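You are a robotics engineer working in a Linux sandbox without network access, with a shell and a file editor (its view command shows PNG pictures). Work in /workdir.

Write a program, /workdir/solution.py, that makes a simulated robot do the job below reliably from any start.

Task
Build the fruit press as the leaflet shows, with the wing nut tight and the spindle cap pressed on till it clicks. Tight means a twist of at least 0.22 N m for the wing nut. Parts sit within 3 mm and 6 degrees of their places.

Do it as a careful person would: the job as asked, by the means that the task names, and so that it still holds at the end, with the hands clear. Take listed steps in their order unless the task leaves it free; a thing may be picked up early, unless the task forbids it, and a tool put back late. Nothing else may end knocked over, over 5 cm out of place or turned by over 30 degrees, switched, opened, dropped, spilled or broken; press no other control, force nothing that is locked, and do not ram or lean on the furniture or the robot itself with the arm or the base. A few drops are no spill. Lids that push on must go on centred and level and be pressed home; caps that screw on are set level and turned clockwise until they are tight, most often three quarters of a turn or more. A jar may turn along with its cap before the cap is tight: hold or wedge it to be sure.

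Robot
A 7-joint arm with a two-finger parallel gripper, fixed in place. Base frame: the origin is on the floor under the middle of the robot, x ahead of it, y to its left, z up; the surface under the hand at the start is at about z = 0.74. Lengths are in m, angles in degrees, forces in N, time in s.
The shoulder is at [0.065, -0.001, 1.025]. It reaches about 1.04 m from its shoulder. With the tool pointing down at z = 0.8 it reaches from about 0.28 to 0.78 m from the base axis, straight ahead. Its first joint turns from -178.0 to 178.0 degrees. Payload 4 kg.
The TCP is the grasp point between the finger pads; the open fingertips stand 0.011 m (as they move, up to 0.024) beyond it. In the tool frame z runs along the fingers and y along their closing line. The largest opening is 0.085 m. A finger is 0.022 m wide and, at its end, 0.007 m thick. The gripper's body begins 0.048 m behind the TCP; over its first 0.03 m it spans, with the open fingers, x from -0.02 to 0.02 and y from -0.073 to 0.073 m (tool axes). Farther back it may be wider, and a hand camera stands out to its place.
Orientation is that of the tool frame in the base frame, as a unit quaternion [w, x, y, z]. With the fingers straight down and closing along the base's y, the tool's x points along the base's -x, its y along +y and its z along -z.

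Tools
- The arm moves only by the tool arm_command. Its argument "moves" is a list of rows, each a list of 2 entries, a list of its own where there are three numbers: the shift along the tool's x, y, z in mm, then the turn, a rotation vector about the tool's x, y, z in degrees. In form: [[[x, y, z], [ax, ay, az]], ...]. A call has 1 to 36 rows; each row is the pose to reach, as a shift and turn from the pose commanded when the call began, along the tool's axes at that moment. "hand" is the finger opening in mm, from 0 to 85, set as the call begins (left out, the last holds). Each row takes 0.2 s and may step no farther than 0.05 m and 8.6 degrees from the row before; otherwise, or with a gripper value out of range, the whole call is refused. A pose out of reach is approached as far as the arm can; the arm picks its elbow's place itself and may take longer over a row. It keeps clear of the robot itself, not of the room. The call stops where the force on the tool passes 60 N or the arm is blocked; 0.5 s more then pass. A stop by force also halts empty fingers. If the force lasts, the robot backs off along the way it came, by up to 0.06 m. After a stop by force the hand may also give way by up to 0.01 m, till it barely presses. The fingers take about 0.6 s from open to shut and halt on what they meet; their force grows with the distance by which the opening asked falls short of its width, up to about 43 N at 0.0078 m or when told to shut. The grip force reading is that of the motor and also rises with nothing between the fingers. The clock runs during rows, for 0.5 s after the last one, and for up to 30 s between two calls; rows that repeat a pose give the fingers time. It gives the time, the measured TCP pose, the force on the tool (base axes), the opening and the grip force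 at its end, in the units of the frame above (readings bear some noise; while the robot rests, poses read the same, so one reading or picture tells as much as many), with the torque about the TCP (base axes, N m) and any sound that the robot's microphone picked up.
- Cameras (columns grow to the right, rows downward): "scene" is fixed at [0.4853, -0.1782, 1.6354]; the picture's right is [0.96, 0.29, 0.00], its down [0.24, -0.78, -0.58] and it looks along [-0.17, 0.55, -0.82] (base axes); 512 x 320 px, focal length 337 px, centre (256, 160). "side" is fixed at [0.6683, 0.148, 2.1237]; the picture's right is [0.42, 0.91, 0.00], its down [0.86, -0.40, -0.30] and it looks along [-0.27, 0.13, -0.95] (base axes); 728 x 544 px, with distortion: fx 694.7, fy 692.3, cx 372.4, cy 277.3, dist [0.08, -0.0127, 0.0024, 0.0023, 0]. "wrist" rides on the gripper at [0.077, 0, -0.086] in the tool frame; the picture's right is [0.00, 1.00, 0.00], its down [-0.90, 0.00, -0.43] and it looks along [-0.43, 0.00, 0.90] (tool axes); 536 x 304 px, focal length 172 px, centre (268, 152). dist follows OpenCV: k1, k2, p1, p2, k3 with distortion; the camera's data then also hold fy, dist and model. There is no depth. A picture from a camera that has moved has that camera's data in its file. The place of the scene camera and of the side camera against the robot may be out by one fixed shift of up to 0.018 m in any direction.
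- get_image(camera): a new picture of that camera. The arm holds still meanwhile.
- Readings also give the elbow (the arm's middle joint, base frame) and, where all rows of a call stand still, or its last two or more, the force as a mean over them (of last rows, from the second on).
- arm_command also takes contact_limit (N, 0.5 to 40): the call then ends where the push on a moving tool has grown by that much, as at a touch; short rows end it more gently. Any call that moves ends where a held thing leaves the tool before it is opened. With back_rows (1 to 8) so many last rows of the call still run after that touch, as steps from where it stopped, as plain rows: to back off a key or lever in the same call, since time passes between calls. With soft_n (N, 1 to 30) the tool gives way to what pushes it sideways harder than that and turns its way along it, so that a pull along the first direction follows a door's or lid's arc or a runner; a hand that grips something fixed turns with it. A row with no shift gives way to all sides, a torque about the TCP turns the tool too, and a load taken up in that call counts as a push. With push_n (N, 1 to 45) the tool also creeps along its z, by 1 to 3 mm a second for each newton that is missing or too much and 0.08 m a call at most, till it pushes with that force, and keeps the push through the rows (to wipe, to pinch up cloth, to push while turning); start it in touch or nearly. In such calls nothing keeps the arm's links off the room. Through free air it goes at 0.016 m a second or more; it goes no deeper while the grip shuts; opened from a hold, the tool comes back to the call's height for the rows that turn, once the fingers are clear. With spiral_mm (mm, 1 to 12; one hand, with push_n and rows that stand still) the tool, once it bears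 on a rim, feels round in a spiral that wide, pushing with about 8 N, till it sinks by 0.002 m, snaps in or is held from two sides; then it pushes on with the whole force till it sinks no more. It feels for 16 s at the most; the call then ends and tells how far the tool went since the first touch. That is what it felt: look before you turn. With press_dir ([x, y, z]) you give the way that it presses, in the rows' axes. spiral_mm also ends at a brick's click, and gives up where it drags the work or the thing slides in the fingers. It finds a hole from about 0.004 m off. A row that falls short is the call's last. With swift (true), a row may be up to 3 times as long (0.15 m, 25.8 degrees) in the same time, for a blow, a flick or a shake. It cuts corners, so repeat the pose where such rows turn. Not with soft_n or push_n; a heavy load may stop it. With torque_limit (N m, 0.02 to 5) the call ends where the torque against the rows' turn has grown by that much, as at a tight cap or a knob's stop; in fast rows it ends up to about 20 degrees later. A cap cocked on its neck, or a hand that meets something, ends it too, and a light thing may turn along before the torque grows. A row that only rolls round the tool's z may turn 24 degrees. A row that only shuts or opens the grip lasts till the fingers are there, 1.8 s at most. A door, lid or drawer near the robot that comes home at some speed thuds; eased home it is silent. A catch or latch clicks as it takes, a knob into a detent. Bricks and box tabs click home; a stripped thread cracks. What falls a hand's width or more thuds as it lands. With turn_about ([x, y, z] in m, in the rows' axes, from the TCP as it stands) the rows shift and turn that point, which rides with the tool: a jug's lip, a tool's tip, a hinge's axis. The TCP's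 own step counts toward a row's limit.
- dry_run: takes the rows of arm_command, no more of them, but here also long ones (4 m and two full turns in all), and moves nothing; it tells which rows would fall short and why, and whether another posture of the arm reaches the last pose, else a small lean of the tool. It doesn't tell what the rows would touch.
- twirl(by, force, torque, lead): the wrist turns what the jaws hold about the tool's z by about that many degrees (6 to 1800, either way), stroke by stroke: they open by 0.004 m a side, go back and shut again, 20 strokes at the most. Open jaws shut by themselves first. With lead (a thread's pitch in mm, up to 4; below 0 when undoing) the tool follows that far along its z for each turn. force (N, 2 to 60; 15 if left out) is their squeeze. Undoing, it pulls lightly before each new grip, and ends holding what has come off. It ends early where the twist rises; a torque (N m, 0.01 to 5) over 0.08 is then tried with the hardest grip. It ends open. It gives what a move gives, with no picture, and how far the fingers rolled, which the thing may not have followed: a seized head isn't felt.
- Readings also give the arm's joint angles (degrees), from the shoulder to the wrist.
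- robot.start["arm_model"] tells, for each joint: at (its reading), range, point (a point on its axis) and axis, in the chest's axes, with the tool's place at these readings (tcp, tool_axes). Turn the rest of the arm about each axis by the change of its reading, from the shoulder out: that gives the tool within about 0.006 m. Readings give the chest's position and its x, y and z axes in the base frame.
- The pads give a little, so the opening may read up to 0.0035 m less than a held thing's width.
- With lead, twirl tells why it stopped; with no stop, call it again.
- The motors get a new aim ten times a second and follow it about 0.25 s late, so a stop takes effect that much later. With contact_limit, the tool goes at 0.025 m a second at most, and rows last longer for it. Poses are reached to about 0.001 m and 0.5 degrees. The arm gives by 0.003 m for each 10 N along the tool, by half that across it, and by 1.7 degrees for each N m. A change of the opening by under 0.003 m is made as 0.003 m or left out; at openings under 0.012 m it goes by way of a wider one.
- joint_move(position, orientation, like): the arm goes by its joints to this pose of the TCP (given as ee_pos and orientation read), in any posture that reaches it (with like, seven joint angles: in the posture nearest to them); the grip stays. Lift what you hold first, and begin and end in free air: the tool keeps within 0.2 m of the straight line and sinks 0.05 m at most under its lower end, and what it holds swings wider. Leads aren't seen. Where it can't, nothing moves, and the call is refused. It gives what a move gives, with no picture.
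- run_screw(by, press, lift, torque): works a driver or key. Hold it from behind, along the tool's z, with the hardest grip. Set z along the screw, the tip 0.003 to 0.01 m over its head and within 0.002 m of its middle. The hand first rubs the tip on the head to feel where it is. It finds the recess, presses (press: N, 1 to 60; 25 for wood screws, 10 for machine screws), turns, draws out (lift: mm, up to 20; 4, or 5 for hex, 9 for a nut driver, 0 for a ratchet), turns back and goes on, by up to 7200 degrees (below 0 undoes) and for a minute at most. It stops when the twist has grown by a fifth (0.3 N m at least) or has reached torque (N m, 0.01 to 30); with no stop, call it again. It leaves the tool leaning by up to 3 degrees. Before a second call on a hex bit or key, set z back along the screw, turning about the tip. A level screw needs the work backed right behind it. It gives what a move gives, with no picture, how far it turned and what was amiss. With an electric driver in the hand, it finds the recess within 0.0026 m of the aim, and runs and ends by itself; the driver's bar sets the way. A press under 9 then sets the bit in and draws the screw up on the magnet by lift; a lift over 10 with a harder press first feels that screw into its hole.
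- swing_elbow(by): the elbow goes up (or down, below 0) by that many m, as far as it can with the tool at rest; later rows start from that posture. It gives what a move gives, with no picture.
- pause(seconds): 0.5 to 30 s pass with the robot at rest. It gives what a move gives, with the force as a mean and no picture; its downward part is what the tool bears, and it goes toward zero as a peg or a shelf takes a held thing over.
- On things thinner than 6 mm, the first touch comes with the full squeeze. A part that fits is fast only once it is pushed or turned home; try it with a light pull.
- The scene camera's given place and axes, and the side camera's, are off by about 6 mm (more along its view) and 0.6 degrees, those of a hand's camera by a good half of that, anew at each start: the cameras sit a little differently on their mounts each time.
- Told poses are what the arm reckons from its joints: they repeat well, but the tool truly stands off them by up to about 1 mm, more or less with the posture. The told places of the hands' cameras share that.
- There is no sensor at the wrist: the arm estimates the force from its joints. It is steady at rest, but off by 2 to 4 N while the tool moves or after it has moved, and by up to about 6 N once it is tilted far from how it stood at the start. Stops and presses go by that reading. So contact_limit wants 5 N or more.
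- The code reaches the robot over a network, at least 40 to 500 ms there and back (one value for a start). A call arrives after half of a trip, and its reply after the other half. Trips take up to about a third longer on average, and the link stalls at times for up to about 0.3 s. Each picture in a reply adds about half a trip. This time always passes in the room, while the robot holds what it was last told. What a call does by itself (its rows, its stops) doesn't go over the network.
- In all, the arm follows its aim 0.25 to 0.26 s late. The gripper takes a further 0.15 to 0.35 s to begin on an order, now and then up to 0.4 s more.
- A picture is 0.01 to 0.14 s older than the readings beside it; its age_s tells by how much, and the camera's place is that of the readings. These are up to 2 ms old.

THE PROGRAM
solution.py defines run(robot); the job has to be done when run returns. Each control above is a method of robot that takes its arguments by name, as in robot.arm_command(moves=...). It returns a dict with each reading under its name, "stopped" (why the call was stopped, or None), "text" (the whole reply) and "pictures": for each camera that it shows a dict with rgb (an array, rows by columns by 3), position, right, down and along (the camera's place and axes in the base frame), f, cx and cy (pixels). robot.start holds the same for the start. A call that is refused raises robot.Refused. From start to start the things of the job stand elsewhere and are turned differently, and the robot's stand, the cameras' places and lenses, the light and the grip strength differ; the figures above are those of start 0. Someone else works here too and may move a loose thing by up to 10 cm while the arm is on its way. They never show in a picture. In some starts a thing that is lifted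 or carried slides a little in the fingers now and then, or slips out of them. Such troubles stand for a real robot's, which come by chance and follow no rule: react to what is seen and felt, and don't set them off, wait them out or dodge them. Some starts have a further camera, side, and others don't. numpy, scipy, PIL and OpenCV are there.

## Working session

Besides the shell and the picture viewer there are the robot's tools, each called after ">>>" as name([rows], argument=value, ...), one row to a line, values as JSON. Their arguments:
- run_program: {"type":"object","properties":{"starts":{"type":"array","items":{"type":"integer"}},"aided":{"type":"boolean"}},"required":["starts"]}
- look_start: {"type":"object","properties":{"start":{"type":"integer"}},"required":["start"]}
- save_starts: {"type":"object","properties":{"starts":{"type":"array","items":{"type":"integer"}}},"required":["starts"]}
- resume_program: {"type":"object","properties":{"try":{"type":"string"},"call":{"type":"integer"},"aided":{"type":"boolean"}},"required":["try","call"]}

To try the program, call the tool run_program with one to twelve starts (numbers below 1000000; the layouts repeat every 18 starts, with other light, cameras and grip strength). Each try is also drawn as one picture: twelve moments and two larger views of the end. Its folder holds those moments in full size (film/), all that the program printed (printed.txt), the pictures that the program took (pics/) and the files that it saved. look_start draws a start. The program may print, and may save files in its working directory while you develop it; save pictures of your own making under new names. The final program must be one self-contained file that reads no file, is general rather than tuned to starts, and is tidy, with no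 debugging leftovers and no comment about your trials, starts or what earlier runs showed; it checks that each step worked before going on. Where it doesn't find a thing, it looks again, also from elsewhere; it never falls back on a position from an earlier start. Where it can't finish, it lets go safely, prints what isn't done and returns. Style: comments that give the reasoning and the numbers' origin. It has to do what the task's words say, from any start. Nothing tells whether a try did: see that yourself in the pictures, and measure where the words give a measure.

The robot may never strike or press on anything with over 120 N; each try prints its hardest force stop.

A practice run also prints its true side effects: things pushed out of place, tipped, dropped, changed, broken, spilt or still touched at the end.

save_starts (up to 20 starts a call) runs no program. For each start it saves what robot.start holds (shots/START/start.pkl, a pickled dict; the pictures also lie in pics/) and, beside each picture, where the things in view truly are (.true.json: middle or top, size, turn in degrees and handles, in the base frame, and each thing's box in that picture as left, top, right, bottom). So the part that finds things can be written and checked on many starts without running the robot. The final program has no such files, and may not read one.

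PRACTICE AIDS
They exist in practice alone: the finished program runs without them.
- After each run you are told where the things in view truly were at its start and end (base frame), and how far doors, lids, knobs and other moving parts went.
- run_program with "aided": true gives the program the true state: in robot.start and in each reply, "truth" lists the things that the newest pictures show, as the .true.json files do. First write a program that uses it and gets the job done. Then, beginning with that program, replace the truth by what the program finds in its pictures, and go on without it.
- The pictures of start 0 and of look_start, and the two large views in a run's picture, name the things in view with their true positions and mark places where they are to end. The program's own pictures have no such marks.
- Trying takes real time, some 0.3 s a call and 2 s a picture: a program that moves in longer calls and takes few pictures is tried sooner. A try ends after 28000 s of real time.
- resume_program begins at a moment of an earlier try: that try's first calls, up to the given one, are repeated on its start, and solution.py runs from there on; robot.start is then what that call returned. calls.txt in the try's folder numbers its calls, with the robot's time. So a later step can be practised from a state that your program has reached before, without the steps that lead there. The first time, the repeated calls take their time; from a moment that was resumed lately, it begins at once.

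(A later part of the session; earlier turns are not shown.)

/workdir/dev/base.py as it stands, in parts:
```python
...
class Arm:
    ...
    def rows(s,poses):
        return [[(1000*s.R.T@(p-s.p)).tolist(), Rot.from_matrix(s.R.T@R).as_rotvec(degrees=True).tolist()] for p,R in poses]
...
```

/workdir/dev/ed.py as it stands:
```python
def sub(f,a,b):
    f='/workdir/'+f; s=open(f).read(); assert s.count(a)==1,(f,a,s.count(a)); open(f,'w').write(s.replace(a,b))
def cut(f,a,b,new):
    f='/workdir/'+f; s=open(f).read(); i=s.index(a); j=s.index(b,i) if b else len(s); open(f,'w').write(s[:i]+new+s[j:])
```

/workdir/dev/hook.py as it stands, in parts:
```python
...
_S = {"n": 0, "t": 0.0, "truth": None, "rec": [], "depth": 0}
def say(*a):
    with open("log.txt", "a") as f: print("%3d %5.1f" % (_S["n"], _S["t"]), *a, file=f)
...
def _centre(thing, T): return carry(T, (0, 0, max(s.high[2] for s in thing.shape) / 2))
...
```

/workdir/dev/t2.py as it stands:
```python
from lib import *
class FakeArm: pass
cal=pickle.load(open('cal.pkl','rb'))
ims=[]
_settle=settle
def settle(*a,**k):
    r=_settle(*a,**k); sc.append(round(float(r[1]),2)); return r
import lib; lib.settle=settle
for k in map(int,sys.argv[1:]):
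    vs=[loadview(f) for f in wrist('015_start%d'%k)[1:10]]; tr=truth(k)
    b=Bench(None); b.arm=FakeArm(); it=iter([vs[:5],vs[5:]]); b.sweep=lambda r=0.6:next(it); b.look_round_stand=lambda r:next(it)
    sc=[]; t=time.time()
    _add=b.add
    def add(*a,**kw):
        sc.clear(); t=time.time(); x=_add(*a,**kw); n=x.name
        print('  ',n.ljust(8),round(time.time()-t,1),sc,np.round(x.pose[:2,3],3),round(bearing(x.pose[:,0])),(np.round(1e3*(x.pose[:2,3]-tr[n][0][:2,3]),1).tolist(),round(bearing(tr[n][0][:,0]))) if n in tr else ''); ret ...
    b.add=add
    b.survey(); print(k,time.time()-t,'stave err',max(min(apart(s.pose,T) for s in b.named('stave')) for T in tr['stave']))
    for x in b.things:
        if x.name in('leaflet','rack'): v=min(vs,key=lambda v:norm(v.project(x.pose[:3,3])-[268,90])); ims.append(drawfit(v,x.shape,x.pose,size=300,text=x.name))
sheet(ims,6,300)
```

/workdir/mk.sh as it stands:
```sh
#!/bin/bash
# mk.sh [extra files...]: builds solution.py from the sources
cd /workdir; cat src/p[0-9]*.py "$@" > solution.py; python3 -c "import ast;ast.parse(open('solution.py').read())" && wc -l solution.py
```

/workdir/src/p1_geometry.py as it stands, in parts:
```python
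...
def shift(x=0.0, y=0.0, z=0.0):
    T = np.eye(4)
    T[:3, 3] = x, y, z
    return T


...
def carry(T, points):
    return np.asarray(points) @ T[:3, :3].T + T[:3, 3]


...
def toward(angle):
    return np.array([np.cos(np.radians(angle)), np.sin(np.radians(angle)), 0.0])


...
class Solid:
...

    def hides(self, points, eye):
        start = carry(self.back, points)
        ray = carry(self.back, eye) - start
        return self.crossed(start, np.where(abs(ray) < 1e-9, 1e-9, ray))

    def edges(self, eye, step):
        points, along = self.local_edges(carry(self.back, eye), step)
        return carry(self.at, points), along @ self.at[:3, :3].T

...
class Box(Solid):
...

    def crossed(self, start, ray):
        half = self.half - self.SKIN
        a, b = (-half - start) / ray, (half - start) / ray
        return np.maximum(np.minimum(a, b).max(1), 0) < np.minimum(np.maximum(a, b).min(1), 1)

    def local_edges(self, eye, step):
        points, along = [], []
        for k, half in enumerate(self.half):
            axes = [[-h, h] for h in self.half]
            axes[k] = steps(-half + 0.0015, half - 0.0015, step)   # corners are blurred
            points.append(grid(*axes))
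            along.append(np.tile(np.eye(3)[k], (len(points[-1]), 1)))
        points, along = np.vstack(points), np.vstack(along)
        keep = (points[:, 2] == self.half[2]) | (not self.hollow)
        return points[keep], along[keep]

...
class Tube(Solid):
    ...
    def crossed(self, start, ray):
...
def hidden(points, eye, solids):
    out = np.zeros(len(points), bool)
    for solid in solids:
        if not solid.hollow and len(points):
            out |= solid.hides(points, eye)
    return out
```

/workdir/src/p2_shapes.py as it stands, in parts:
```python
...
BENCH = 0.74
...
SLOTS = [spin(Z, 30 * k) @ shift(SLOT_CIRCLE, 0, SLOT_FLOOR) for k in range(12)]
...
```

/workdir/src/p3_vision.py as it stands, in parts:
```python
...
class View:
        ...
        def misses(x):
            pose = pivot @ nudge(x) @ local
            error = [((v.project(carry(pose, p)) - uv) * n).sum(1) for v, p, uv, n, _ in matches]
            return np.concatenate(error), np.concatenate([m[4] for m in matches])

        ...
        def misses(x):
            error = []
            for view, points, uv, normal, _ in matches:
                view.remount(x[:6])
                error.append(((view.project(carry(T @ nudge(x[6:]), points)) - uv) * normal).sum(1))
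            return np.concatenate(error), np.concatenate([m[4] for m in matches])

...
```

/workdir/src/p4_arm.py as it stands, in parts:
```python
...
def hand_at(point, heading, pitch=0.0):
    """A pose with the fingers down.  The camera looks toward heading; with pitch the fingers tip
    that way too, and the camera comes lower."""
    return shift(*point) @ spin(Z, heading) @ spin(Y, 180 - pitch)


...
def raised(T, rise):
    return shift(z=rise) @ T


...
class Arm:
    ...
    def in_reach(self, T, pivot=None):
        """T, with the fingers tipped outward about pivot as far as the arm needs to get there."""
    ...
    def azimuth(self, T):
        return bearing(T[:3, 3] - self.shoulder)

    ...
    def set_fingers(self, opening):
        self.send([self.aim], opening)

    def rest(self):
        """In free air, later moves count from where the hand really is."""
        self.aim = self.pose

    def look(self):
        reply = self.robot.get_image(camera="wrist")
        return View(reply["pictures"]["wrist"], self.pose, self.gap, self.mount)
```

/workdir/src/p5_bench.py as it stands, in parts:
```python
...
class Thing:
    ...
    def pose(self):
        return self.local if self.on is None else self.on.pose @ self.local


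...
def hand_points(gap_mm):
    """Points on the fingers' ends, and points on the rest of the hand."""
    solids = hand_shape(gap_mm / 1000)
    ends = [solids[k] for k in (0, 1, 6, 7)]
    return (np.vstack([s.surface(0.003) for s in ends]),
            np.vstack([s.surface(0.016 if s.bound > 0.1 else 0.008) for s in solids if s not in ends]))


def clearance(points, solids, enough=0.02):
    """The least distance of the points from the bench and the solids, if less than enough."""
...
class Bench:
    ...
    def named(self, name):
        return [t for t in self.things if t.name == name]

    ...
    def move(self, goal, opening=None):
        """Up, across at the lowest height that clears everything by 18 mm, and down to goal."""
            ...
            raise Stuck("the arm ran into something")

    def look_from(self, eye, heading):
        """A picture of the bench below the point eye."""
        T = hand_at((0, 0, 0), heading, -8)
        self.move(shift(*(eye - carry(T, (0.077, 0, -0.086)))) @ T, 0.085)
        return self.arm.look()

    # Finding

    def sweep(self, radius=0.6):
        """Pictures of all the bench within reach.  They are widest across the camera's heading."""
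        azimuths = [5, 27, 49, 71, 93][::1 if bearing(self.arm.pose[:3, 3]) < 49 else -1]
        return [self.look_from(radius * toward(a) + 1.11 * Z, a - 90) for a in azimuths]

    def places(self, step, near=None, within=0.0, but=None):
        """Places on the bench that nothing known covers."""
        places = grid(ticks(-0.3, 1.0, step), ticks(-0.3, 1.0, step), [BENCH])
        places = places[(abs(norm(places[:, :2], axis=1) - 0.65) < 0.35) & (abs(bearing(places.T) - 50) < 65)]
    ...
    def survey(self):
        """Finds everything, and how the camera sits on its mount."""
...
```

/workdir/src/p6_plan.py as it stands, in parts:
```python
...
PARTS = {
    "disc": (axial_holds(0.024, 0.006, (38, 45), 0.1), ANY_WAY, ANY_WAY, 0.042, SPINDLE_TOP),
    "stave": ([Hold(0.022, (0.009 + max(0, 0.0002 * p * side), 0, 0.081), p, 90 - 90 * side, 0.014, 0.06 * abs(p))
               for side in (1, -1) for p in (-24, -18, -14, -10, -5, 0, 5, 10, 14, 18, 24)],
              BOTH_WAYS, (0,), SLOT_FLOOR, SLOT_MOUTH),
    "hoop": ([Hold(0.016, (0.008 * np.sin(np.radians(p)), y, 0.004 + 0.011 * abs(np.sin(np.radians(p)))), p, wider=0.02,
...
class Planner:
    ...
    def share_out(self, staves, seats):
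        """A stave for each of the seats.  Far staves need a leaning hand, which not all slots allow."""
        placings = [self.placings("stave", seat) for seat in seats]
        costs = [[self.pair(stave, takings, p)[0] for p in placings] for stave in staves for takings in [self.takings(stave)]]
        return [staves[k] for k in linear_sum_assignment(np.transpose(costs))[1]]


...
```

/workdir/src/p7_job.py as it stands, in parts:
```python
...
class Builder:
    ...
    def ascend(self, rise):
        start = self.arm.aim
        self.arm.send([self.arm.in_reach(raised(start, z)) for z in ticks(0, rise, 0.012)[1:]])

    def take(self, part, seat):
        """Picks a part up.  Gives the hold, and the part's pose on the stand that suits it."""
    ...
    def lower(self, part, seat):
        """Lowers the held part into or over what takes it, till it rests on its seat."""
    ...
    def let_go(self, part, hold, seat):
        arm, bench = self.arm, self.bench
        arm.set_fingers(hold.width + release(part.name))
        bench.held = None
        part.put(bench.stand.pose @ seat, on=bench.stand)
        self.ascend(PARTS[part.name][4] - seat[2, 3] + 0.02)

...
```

```bash
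cd /workdir; cat dev/hook.py dev/lib.py dev/lg.sh dev/ed.py dev/ov.py; ls runs; ls runs/019* | head -30
```

```text
# ---- practice logging (not part of the final program)
import pickle as _pickle, time as _time, traceback as _tb
np.set_printoptions(suppress=True, linewidth=220, precision=4)
_S = {"n": 0, "t": 0.0, "truth": None, "rec": [], "depth": 0}
def say(*a):
    with open("log.txt", "a") as f: print("%3d %5.1f" % (_S["n"], _S["t"]), *a, file=f)
def _mm(v): return np.round(1000 * np.asarray(v), 1).tolist()
def _d(A, B): return _mm((inv(A) @ B)[:3, 3]), np.round(turn_between(A, B), 1).tolist()
class _Robot:
    def __init__(s, r): s.r, s.start, s.Refused = r, r.start, r.Refused
    def __getattr__(s, name):
        def call(**kw):
            out = getattr(s.r, name)(**kw); _S["n"] += 1; _S["t"] = out.get("t", _S["t"]); _S["reply"] = out
            if name == "get_image": _S["truth"] = out.get("truth")
            return out
        return call
def _true(name, near):
    t = _S["truth"]
    if not t: return None
    t = t["things"] if isinstance(t, dict) else t
    t = [x for x in t if x["name"].split()[-1] == name]
    if not t: return None
    x = min(t, key=lambda x: norm(np.array(x["centre"]) - near))
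    return x["centre"], x["yaw"], x["tilt"], x["foot_top_z"]
def _wrap(cls, name, after):
    if not hasattr(cls, name): return
    old = getattr(cls, name)
    def new(self, *a, **k):
        before = after(self, None, *a, first=True, **k)
        out = old(self, *a, **k)
        after(self, out, *a, first=False, before=before, **k)
        return out
    setattr(cls, name, new)
_read = Arm.read
def _read2(self, reply):
    _read(self, reply); self.reply = reply
Arm.read = _read2
_send = Arm.send
def _send2(self, poses, opening=None, **limits):
    try: return _send(self, poses, opening, **limits)
    finally:
        r = self.reply; extra = [l[:60] for l in r["text"].split("\n") if l.split(":")[0] not in ("t","ee_pos","orientation","ft_force","ft_torque","finger_gap","grasp_force","joint angles","elbow","chest position","chest axes","joints allow a turn about the tool's z of","mean force")]
        st, b, ro = self.posture(self.pose)
        say("   send", len(poses), opening, limits or "", r["ee_pos"], "err", _mm((self.pose - poses[-1])[:3, 3]), round(norm(turn_between(self.pose, poses[-1])), 1), "F", r["ft_force"], "Tz", r["ft_torque"][2], "gap", r["finger_gap"],
            "d%.3f j6 %.0f/%.0f j7 %.0f/%.0f j3 %.0f" % (st, b, r["joint angles"][5], ro, self.roll, r["joint angles"][2]), extra or "")
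Arm.send = _send2
_look = Arm.look
def _look2(self):
    v = _look(self); v.n = _S["n"]; b = _S.get("bench")
    _S["rec"].append(dict(n=v.n, tool=v.tool, gap=v.gap, mount=self.mount, truth=_S["truth"],
        things=[(t.name, t.pose, b.things.index(t.on) if t.on in b.things else None, t is b.held) for t in b.things]))
    _pickle.dump(_S["rec"], open("rec.pkl", "wb"))
    return v
Arm.look = _look2
_fit = fit
def fit(views, shape, T, *a, **k):
    P, share = _fit(views, shape, T, *a, **k); _S["share"] = round(float(share), 2); return P, share
_settle = settle
def settle(*a, **k):
    P, score = _settle(*a, **k); _S["share"] = (_S["share"], round(float(score), 2)); return P, score
def _centre(thing, T): return carry(T, (0, 0, max(s.high[2] for s in thing.shape) / 2))
def _follow(self, out, thing, view, *a, first, before=None, **k):
    if first: return thing.pose
    say(" follow", thing.name, out, "share", _S["share"], _d(before, thing.pose), np.round(_centre(thing, thing.pose), 4), _true(thing.name, _centre(thing, thing.pose)) or "")
_wrap(Bench, "follow", _follow)
def _held(self, out, view, *a, first, before=None, **k):
    p = self.bench.held
    if first: return p.local
    c = _centre(p, view.tool @ p.local)
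    say(" held", p.name, round(out, 2), _d(before, p.local), np.round(c, 4), round(tilt_of(view.tool @ p.local), 1), _true(p.name, c) or "")
_wrap(Builder, "follow_held", _held)
def _choose(self, out, part, *a, first, before=None, **k):
    if not first: say("PLAN", part.name, "cost %.1f pitch %.0f" % (out[0], -np.degrees(np.arcsin(out[1].tool[2, 0]))), np.round(part.pose[:3, 3], 3))
_wrap(Planner, "choose", _choose)
def _again(self, out, thing, *a, first, before=None, **k):
    say("FIND", thing.name, "..." if first else np.round(thing.pose[:3, 3], 4), "" if first else round(tilt_of(thing.pose)))
_wrap(Bench, "find_again", _again)
def _seated(self, out, part, *a, first, before=None, **k):
    if not first: say("SEATED", part.name, out, _S["share"], np.round(_centre(part, part.pose), 4), _true(part.name, _centre(part, part.pose)) or "")
_wrap(Builder, "is_seated", _seated)
def _survey(self, out, first, before=None):
    if first: _S["bench"] = self
    else: say("SURVEY", np.round(self.arm.mount * [1e3, 1e3, 1e3, 1, 1, 1], 2), [(t.name, np.round(t.pose[:2, 3], 3).tolist()) for t in self.things if t.name != "stave"])
_wrap(Bench, "survey", _survey)
_run = run
def run(robot):
    try: _run(_Robot(robot))
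    except Exception: say(_tb.format_exc()); print(_tb.format_exc()[-600:])
    say("END")
import sys,glob,json,time,pickle,os
import numpy as np, cv2
for f in sorted(glob.glob('/workdir/src/p[0-9]*.py')): exec(compile(open(f).read(),f,'exec'),globals())
np.set_printoptions(suppress=True,linewidth=200,precision=4)
CAM_IN_TOOL=None
def loadview(f,mount=np.zeros(6),gap=0.085):
    p=json.load(open(f[:-4]+'.json')); p['rgb']=cv2.imread(f)[...,::-1].copy()
    C=shift(*p['position']); C[:3,:3]=Rotation.from_matrix(np.array([p['right'],p['down'],p['along']]).T).as_matrix()
    M=shift(0.077,0,-0.086); a=np.radians(25.6); M[:3,:3]=np.array([[0,1,0],[-np.cos(a),0,-np.sin(a)],[-np.sin(a),0,np.cos(a)]]).T
    v=View(p,C@inv(M),gap,mount); v.name=f; return v
def truth(k):
    out={}
    for cam in('side','scene','wrist'):
        for t in json.load(open('/workdir/shots/%d/pics/000_%s.true.json'%(k%18,cam)))['things']:
            n={'press stand':'stand','drain disc':'disc','pressing plate':'plate','basket hoop':'hoop','pressing block':'block','thrust collar':'collar','oak stave':'stave'}[t['name']]
            T=shift(t['centre'][0],t['centre'][1],t['foot_top_z'][0])@spin(Z,t['yaw']+(90 if n=='stave' else 0))
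            if n=='stand': T=T@shift(0,0.013,0)
            if not any(apart(T,o)<0.005 for o in out.setdefault(n,[])): out[n].append(T)
    return out
def draw(v,P,k=4,pad=12,col=(0,255,0),gamma=0.8,P2=None):
    uv=v.project(P); x0,y0=np.maximum(uv.min(0)-pad,0).astype(int); x1,y1=(uv.max(0)+pad).astype(int)
    im=cv2.resize((255*(v.rgb[y0:y1,x0:x1,::-1]/255.)**gamma).astype(np.uint8),None,fx=k,fy=k,interpolation=cv2.INTER_CUBIC)
    for u,w in (uv-[x0,y0]+.5)*k-.5: cv2.circle(im,(int(round(u)),int(round(w))),1,col,-1)
    if P2 is not None:
        for u,w in (v.project(P2)-[x0,y0]+.5)*k-.5: cv2.circle(im,(int(round(u)),int(round(w))),1,(255,0,0),-1)
    return im
def drawfit(v,shape,T,around=(),size=400,text=''):
    P=v.edges(placed(shape,T),list(around))[0]
    if len(P)<2: return np.zeros((size,size,3),np.uint8)
    uv=v.project(P); k=size/((uv.max(0)-uv.min(0)).max()+24)
    im=draw(v,P,k); cv2.putText(im,text,(2,14),0,0.5,(255,255,0),1); return im
def sheet(ims,cols,size=400,name='a'):
    out=[]
    for im in ims:
        s=size/max(im.shape[:2])
        if abs(s-1)>0.02: im=cv2.resize(im,None,fx=s,fy=s,interpolation=cv2.INTER_AREA if s<1 else cv2.INTER_CUBIC)
        o=np.zeros((size,size,3),np.uint8); im=im[:size,:size]; o[:im.shape[0],:im.shape[1]]=im; out.append(o)
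    while len(out)%cols: out.append(np.zeros_like(out[0]))
    cv2.imwrite('/workdir/v/%s.png'%name,np.vstack([np.hstack(out[i:i+cols]) for i in range(0,len(out),cols)]))
def wrist(run): return sorted(glob.glob('/workdir/runs/%s/pics/*_wrist.png'%run))
def recs(run): return {r['n']:r for r in pickle.load(open('/workdir/runs/%s/rec.pkl'%run,'rb'))}
def replay(run,n,R=None):
    R=R or recs(run); r=R[n]; f=wrist(run)[-len(R):][list(R).index(n)]
    p=json.load(open(f[:-4]+'.json')); p['rgb']=cv2.imread(f)[...,::-1].copy()
    later=[x['mount'] for x in R.values() if x['mount'].any()]
    v=View(p,r['tool'],r['gap'],later[0] if later else r['mount']); v.name=f; v.truth=r['truth']
    class A: pass
    b=Bench(A()); b.things=[Thing(t[0],t[1]) for t in r['things']]
    for t,x in zip(b.things,r['things']):
        if x[2] is not None: t.put(x[1],b.things[x[2]])
        if x[3]: b.held=t
        if t.name=='stand': b.stand=t
    return v,b
def overlay(v,b,k=2,box=None,gamma=0.8):
    S=b.solids()+(placed(b.held.shape,v.tool@b.held.local) if b.held else [])
    im=cv2.resize((255*(v.rgb[...,::-1]/255.)**gamma).astype(np.uint8),None,fx=k,fy=k,interpolation=cv2.INTER_CUBIC)
    for t in b.things:
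        sh=placed(t.shape,v.tool@t.local if t is b.held else t.pose)
        P=v.edges(sh,S)[0]
        for u,w in (v.project(P)+.5)*k-.5: cv2.circle(im,(int(round(u)),int(round(w))),1 if k>2 else 0,(255,255,0) if t is b.held else (0,255,0),-1)
    if box: im=im[box[1]*k:box[3]*k,box[0]*k:box[2]*k]
    return im
def save(ims,cols,name='a'):
    ims=list(ims)
    while len(ims)%cols: ims.append(np.zeros_like(ims[0]))
    cv2.imwrite('/workdir/v/%s.png'%name,np.vstack([np.hstack(ims[i:i+cols]) for i in range(0,len(ims),cols)]))
#!/bin/bash
# lg.sh run [pattern]: compact log
grep -v "   send" /workdir/runs/$1/log.txt | grep -E "${2:-.}" | cut -c1-${3:-190}
def sub(f,a,b):
    f='/workdir/'+f; s=open(f).read(); assert s.count(a)==1,(f,a,s.count(a)); open(f,'w').write(s.replace(a,b))
def cut(f,a,b,new):
    f='/workdir/'+f; s=open(f).read(); i=s.index(a); j=s.index(b,i) if b else len(s); open(f,'w').write(s[:i]+new+s[j:])
from lib import *
run=sys.argv[1]; k=int(sys.argv[2]); box=eval(sys.argv[3]); R=recs(run)
ims=[]
for n in map(int,sys.argv[4:]):
    v,b=replay(run,n,R); im=overlay(v,b,k,box).copy(); cv2.putText(im,str(n),(4,20),0,0.7,(255,0,255),2); ims.append(im)
save(ims,max(1,1700//ims[0].shape[1]))
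002_start0
003_start0
005_start0
006_start0
007_start0
007_start5
008_start0
009_start0
010_start0
011_start0
012_start0
013_start0
014_start0
015_start1
015_start11
015_start2
015_start4
015_start5
015_start7
016_start0
016_start5
017_start0
018_start0
018_start2
018_start5
018_start7
019_start0
019_start2
019_start5
019_start7
020_start0
020_start18
020_start2
020_start20
runs/019_start0:
calls.txt
film
film.png
log.txt
pics
printed.txt
rec.pkl
solution.py

runs/019_start2:
calls.txt
film
film.png
log.txt
pics
printed.txt
rec.pkl
solution.py

runs/019_start5:
calls.txt
film
film.png
log.txt
pics
printed.txt
rec.pkl
solution.py
```

View /workdir/start0/pics/000_side.png

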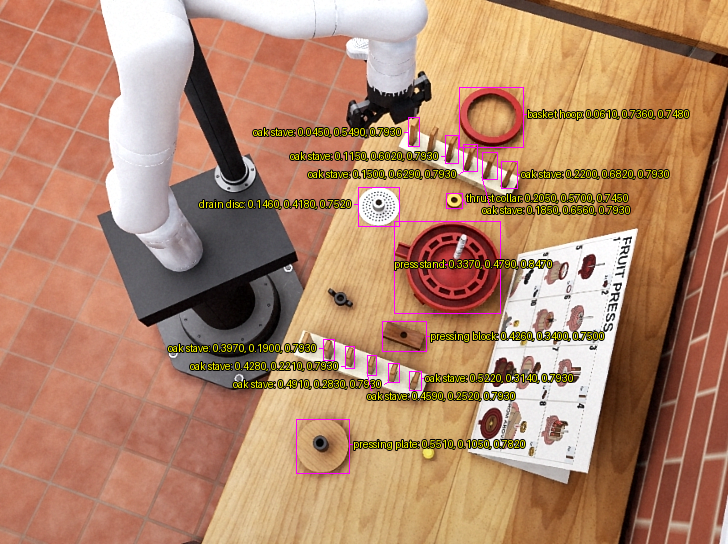

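View /workdir/runs/019_start0/film.png

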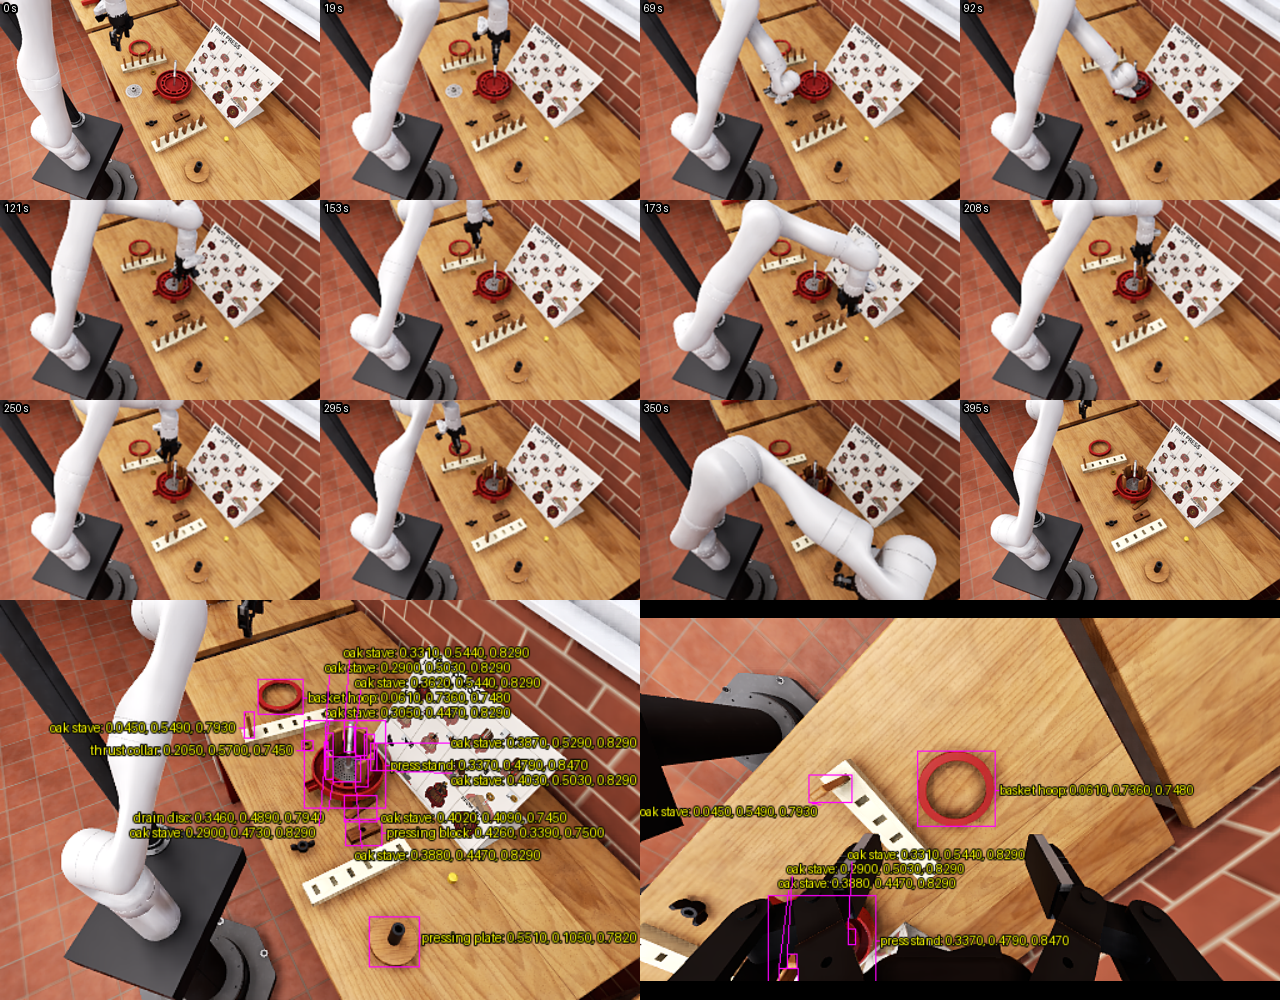

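```bash
cd /workdir; for r in 019_start0 019_start5 019_start2 019_start7 018_start0 018_start2 018_start5 018_start7; do echo == $r; grep -n -B1 -A1 "left the tool" runs/$r/log.txt | cut -c1-260; done
```

```text
== 019_start0
197-157 335.2    send 2 None  [0.3895, 0.1823, 0.8751] err [-0.3, -0.2, 0.2] 0.1 F [0.7, -0.5, -0.6] Tz -0.01 gap 0.022 d0.385 j6 36/38 j7 19/36 j3 27 
198:158 338.0    send 16 None  [0.3415, 0.3728, 0.9996] err [12.5, -49.0, 88.8] 6.3 F [-0.2, -1.3, -0.9] Tz -0.05 gap 0.0 d0.526 j6 65/66 j7 17/24 j3 20 ['heard: thud', 'stopped in row 10: the held thing left the tool; the command']
199-159 339.8    send 5 None  [0.3417, 0.3724, 1.0503] err [0.2, -0.4, 0.7] 0.2 F [0.3, -0.6, -2.5] Tz -0.01 gap 0.0 d0.554 j6 74/74 j7 17/23 j3 20 
== 019_start5
16- 23  70.4    send 2 None  [0.3483, 0.4039, 0.7962] err [-0.2, 0.2, 0.6] 0.4 F [0.2, -0.6, 0.5] Tz -0.09 gap 0.0239 d0.502 j6 55/55 j7 -43/-43 j3 -0 
17: 24  71.8    send 15 None  [0.3481, 0.4043, 0.9646] err [-153.9, -115.0, -32.4] 8.6 F [0.6, -1.7, 2.2] Tz -0.21 gap 0.0 d0.532 j6 71/72 j7 -61/-60 j3 2 ['stopped in row 5: the held thing left the tool; the commande']
18- 25  73.5    send 5 None  [0.3481, 0.4038, 1.0144] err [0.0, -0.5, -0.2] 0.2 F [-2.1, -1.2, 0.8] Tz -0.35 gap 0.0 d0.551 j6 78/78 j7 -66/-65 j3 3 
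--
87- 78 183.8    send 1 0  [0.2768, 0.6027, 0.8514] err [0.4, 0.3, 0.4] 0.1 F [-0.7, -1.1, 3.5] Tz 0.17 gap 0.0221 d0.654 j6 70/72 j7 -25/-35 j3 -21 
88: 79 185.1    send 2 None  [0.2769, 0.6023, 0.8756] err [0.5, -0.1, 0.6] 0.1 F [0.4, 0.0, -0.1] Tz -0.23 gap 0.0 d0.659 j6 73/75 j7 -25/-34 j3 -21 ['stopped in row 2: the held thing left the tool; the commande']
89- 80 186.8    send 5 None  [0.2763, 0.6026, 0.9264] err [-0.6, 0.3, 0.8] 0.0 F [-1.2, -0.3, 1.1] Tz -0.13 gap 0.0 d0.674 j6 81/82 j7 -25/-33 j3 -21 
== 019_start2
240-190 371.3    send 2 None  [0.6665, 0.1474, 0.8518] err [-0.2, -0.5, 0.2] 0.2 F [-1.1, -2.8, -2.5] Tz 0.13 gap 0.026 d0.517 j6 40/60 j7 -73/-63 j3 35 
241:191 373.1    send 21 None  [0.6663, 0.1486, 1.0546] err [217.9, -373.5, 1.1] 74.0 F [-1.6, -2.4, 0.2] Tz 0.06 gap 0.0 d0.579 j6 59/74 j7 -102/-89 j3 45 ['heard: thud', 'stopped in row 6: the held thing left the tool; the commande']
242-192 374.7    send 5 None  [0.6657, 0.1478, 1.1042] err [-0.6, -0.8, -0.4] 0.1 F [-1.3, -0.7, 0.9] Tz 0.02 gap 0.0 d0.604 j6 66/80 j7 -108/-95 j3 45 
== 019_start7
== 018_start0
16- 23  69.7    send 2 None  [0.1502, 0.4129, 0.7969] err [-0.2, -0.8, 1.3] 0.5 F [0.5, -1.7, -1.6] Tz 0.02 gap 0.016 d0.357 j6 39/60 j7 -24/-19 j3 33 
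17: 24  70.4    send 17 None  [0.1507, 0.4131, 0.7988] err [-196.1, -69.1, -197.6] 45.1 F [0.4, -1.7, -1.4] Tz -0.02 gap 0.0 d0.357 j6 39/60 j7 -24/-20 j3 33 ['stopped in row 1: the held thing left the tool; the commande']
18- 25  72.2    send 5 None  [0.1501, 0.4128, 0.8489] err [-0.6, -0.3, 0.1] 0.1 F [1.1, -1.4, -2.4] Tz 0.09 gap 0.0 d0.362 j6 42/60 j7 -37/-29 j3 35 
== 018_start2
== 018_start5
== 018_start7
```

```bash
cd /workdir; cp -r src dev/src_019; cat > dev/p.py <<'EOF'
from ed import *
f='src/p1_geometry.py'
cut(f,'    def hides(self, points, eye):','    def edges(self, eye, step):','''    def meets(self, eye, rays):
        """The multiple of each ray from the eye at which it enters the solid; inf if it misses."""
        rays = rays @ self.at[:3, :3]
        return self.entry(carry(self.back, eye), np.where(abs(rays) < 1e-9, 1e-9, rays))

''')
cut(f,'''    def crossed(self, start, ray):
        half = self.half''','    def local_edges','''    def entry(self, eye, rays):
        half = self.half - self.SKIN
        a, b = (-half - eye) / rays, (half - eye) / rays
        enter = np.maximum(np.minimum(a, b).max(1), 0)
        return np.where(enter < np.maximum(a, b).min(1), enter, np.inf)

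''')
cut(f,'''    def crossed(self, start, ray):
        def within''','    def local_edges','''    def entry(self, eye, rays):
        def within(radius):
            a = (rays[:, :2] ** 2).sum(1)
            middle = -(rays[:, :2] @ eye[:2]) / a
            half = np.sqrt(np.maximum(middle ** 2 - (eye[:2] @ eye[:2] - radius ** 2) / a, 0))
            return middle - half, middle + half

        ends = (np.array([[-1], [1]]) * (self.half - self.SKIN) - eye[2]) / rays[:, 2]
        enter, leave = within(self.radius - self.SKIN)
        enter = np.maximum(np.maximum(enter, ends.min(0)), 0)
        open_from, open_to = within(self.bore + self.SKIN if self.bore else 0)
        enter = np.where((enter > open_from) & (enter < open_to), open_to, enter)
        return np.where(enter < np.minimum(leave, ends.max(0)), enter, np.inf)

''')
sub(f,'''            out |= solid.hides(points, eye)''','''            out |= solid.meets(eye, points - eye) < 1''')
f='src/p5_bench.py'
sub(f,'''    # Finding

''','''    def look_round(self, point, rise, back, floor=BENCH):
        """Pictures of a point from four sides: from rise above it and back from it, or as much
        higher as keeps the hand off things and over the height floor."""
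        arm, solids, views = self.arm, self.solids(), []
        points = np.vstack(hand_points(85))
        for roll in sorted((135, 45, -45, -135), reverse=arm.roll > 0):
            heading = roll - 180 + arm.azimuth(shift(*point))
            T = hand_at(point + rise * Z - back * toward(heading), heading)
            while clearance(hand := carry(arm.in_reach(T), points), solids) < 0.015 or hand[:, 2].min() < floor:
                T = raised(T, 0.01)
            self.move(T, 0.085)
            views.append(arm.look())
        return views

    # Finding

''')
EOF
cd dev && python3 p.py && cd .. && cat > dev/e16.py <<'EOF'


# ---- practice: drop parts on the way and take pictures of where they land
import random as _random
def _all_truth():
    t = _S["truth"] or []
    return t["things"] if isinstance(t, dict) else t
def _build(self):
    bench, arm = self.bench, self.arm
    bench.survey()
    rnd = _random.Random(int(bench.stand.pose[0, 3] * 1e4))
    late = rnd.random() < 0.5
    order = []
    for name in PARTS:
        order += list(zip(self.planner.share_out(bench.named(name), SLOTS), SLOTS)) if name == "stave" else [(bench.named(name)[0], shift(z=PARTS[name][3]))]
    drops = []
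    for part, seat in order:
        p = {"stave": 0.35, "disc": 0.6 * (not late), "hoop": 1 * (not late), "plate": 1 * (not late), "block": 1 * (not late)}.get(part.name, 1)
        try:
            if rnd.random() >= p:
                hold, turned = self.take(part, seat); self.lower(part, turned); self.let_go(part, hold, turned); continue
            hold, turned = self.take(part, seat)
            old = arm.send
            def send(rows, opening=None, **k):
                del arm.send
                n = rnd.randrange(1, len(rows))
                old(rows[:n]); old((rows + rows[-1:] * 3)[n:n + 3], hold.width + 0.03); raise Slipped
            arm.send = send
            self.lower(part, turned)
        except Slipped:
            hint = arm.pose @ part.local
            bench.held = None; bench.things.remove(part); arm.rest(); self.ascend(0.03)
            before = [(t.name, t.pose) for t in bench.things]
            point = np.r_[carry(hint, (0, 0, 0))[:2], BENCH]
            wide = bench.look_round(point, 0.24, 0.06, 0.975)
            seen = [x for r in _S["rec"][-4:] for x in ((r["truth"] or []) if not isinstance(r["truth"], dict) else r["truth"]["things"]) if x["name"].split()[-1] == part.name]
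            seen = [x for x in seen if all(norm(np.array(x["centre"]) - _centre(t, t.pose)) > 0.008 for t in bench.things if t.name == part.name)
                    and all(norm(np.array(x["centre"]) - d["truth"]["centre"]) > 0.008 for d in drops if d["truth"] and d["name"] == part.name)]
            tr = min(seen, key=lambda x: norm(np.array(x["centre"]) - point)) if seen else None
            c = np.array(tr["centre"]) if tr else point + 0.01 * Z
            close = bench.look_round(c, 0.11, 0.03, (tr["foot_top_z"][1] + 0.03) if tr else 0.86)
            drops.append(dict(name=part.name, hint=hint, wide=[v.n for v in wide], close=[v.n for v in close], truth=tr))
            say("DROP", part.name, np.round(hint[:3, 3], 3), tr and (tr["centre"], tr["tilt"], tr["foot_top_z"]))
            _pickle.dump(drops, open("drops.pkl", "wb"))
        except Stuck as e:
            say("STUCK", e)
            if bench.held:
                arm.set_fingers(0.05); bench.held = None; bench.things.remove(part); self.ascend(0.1)
Builder.build = _build
EOF
./mk.sh dev/hook.py dev/e16.py; python3 dev/t2.py 2>&1 | tail -5
```

```text
1423 solution.py
Traceback (most recent call last):
  File "/workdir/dev/t2.py", line 3, in <module>
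    cal=pickle.load(open('cal.pkl','rb'))
                    ~~~~^^^^^^^^^^^^^^^^
FileNotFoundError: [Errno 2] No such file or directory: 'cal.pkl'
```

```bash
cd /workdir/dev; cat t2.py; time python3 t2.py 2>&1 | tail -8
```

```text
from lib import *
class FakeArm: pass
cal=pickle.load(open('cal.pkl','rb'))
ims=[]
_settle=settle
def settle(*a,**k):
    r=_settle(*a,**k); sc.append(round(float(r[1]),2)); return r
import lib; lib.settle=settle
for k in map(int,sys.argv[1:]):
    vs=[loadview(f) for f in wrist('015_start%d'%k)[1:10]]; tr=truth(k)
    b=Bench(None); b.arm=FakeArm(); it=iter([vs[:5],vs[5:]]); b.sweep=lambda r=0.6:next(it); b.look_round_stand=lambda r:next(it)
    sc=[]; t=time.time()
    _add=b.add
    def add(*a,**kw):
        sc.clear(); t=time.time(); x=_add(*a,**kw); n=x.name
        print('  ',n.ljust(8),round(time.time()-t,1),sc,np.round(x.pose[:2,3],3),round(bearing(x.pose[:,0])),(np.round(1e3*(x.pose[:2,3]-tr[n][0][:2,3]),1).tolist(),round(bearing(tr[n][0][:,0]))) if n in tr else ''); return x
    b.add=add
    b.survey(); print(k,time.time()-t,'stave err',max(min(apart(s.pose,T) for s in b.named('stave')) for T in tr['stave']))
    for x in b.things:
        if x.name in('leaflet','rack'): v=min(vs,key=lambda v:norm(v.project(x.pose[:3,3])-[268,90])); ims.append(drawfit(v,x.shape,x.pose,size=300,text=x.name))
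sheet(ims,6,300)
    ~~~~~^^^^^^^^^^^
  File "/workdir/dev/lib.py", line 39, in sheet
    cv2.imwrite('/workdir/v/%s.png'%name,np.vstack([np.hstack(out[i:i+cols]) for i in range(0,len(out),cols)]))
                                         ~~~~~~~~~^^^^^^^^^^^^^^^^^^^^^^^^^^^^^^^^^^^^^^^^^^^^^^^^^^^^^^^^^^^^
    return _nx.concatenate(arrs, 0, dtype=dtype, casting=casting)
           ~~~~~~~~~~~~~~~^^^^^^^^^^^^^^^^^^^^^^^^^^^^^^^^^^^^^^^
ValueError: need at least one array to concatenate
real	0m0.486s
user	0m0.609s
sys	0m0.060s
```

```bash
cd /workdir/dev; time python3 t2.py 4 2>&1 | tail -12 | cut -c1-200
```

```text
   stand    1.3 [0.76, 0.22, 0.26, 0.19] [0.468 0.456] 131 ([1.8, 0.9], 131)
   hoop     1.4 [0.76, 0.12, 0.16, 0.19, 0.2, 0.12] [0.135 0.786] 0 ([-0.4, 0.6], -34)
   rack     7.5 [0.7, 0.73, 0.38, 0.3, 0.37, 0.12, 0.32, 0.16] [0.527 0.265] 47 
   rack     7.0 [0.7, 0.38, 0.3, 0.21, 0.19, 0.18, 0.14] [0.15  0.581] 44 
   disc     2.1 [0.86, 0.27, 0.2, 0.33, 0.25, 0.18, 0.1, 0.31] [0.394 0.648] 0 ([-0.0, 0.2], -62)
   plate    1.6 [0.88, 0.46, 0.28, 0.23, 0.09, 0.04, 0.2, 0.12] [0.721 0.285] 0 ([0.1, -0.4], -121)
   block    3.6 [0.72, 0.21, 0.14, 0.11, 0.24, 0.26, 0.23, 0.22] [0.58 0.14] 156 ([0.2, -0.1], -24)
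   nut      2.2 [0.68, 0.32, 0.24, 0.18, 0.24, 0.2, 0.27, 0.18] [0.268 0.363] 46 
   cap      1.5 [0.83, 0.4, 0.32, 0.4, 0.33, 0.3] [0.344 0.309] 0 
   collar   1.5 [0.82, 0.35, 0.21, 0.24, 0.32, 0.28, 0.24, 0.21] [0.319 0.559] 0 ([0.2, -0.3], 9)
4 31.99667263031006 stave err 0.0013313495000653538
real	0m32.591s
user	0m32.735s
sys	0m0.721s
```

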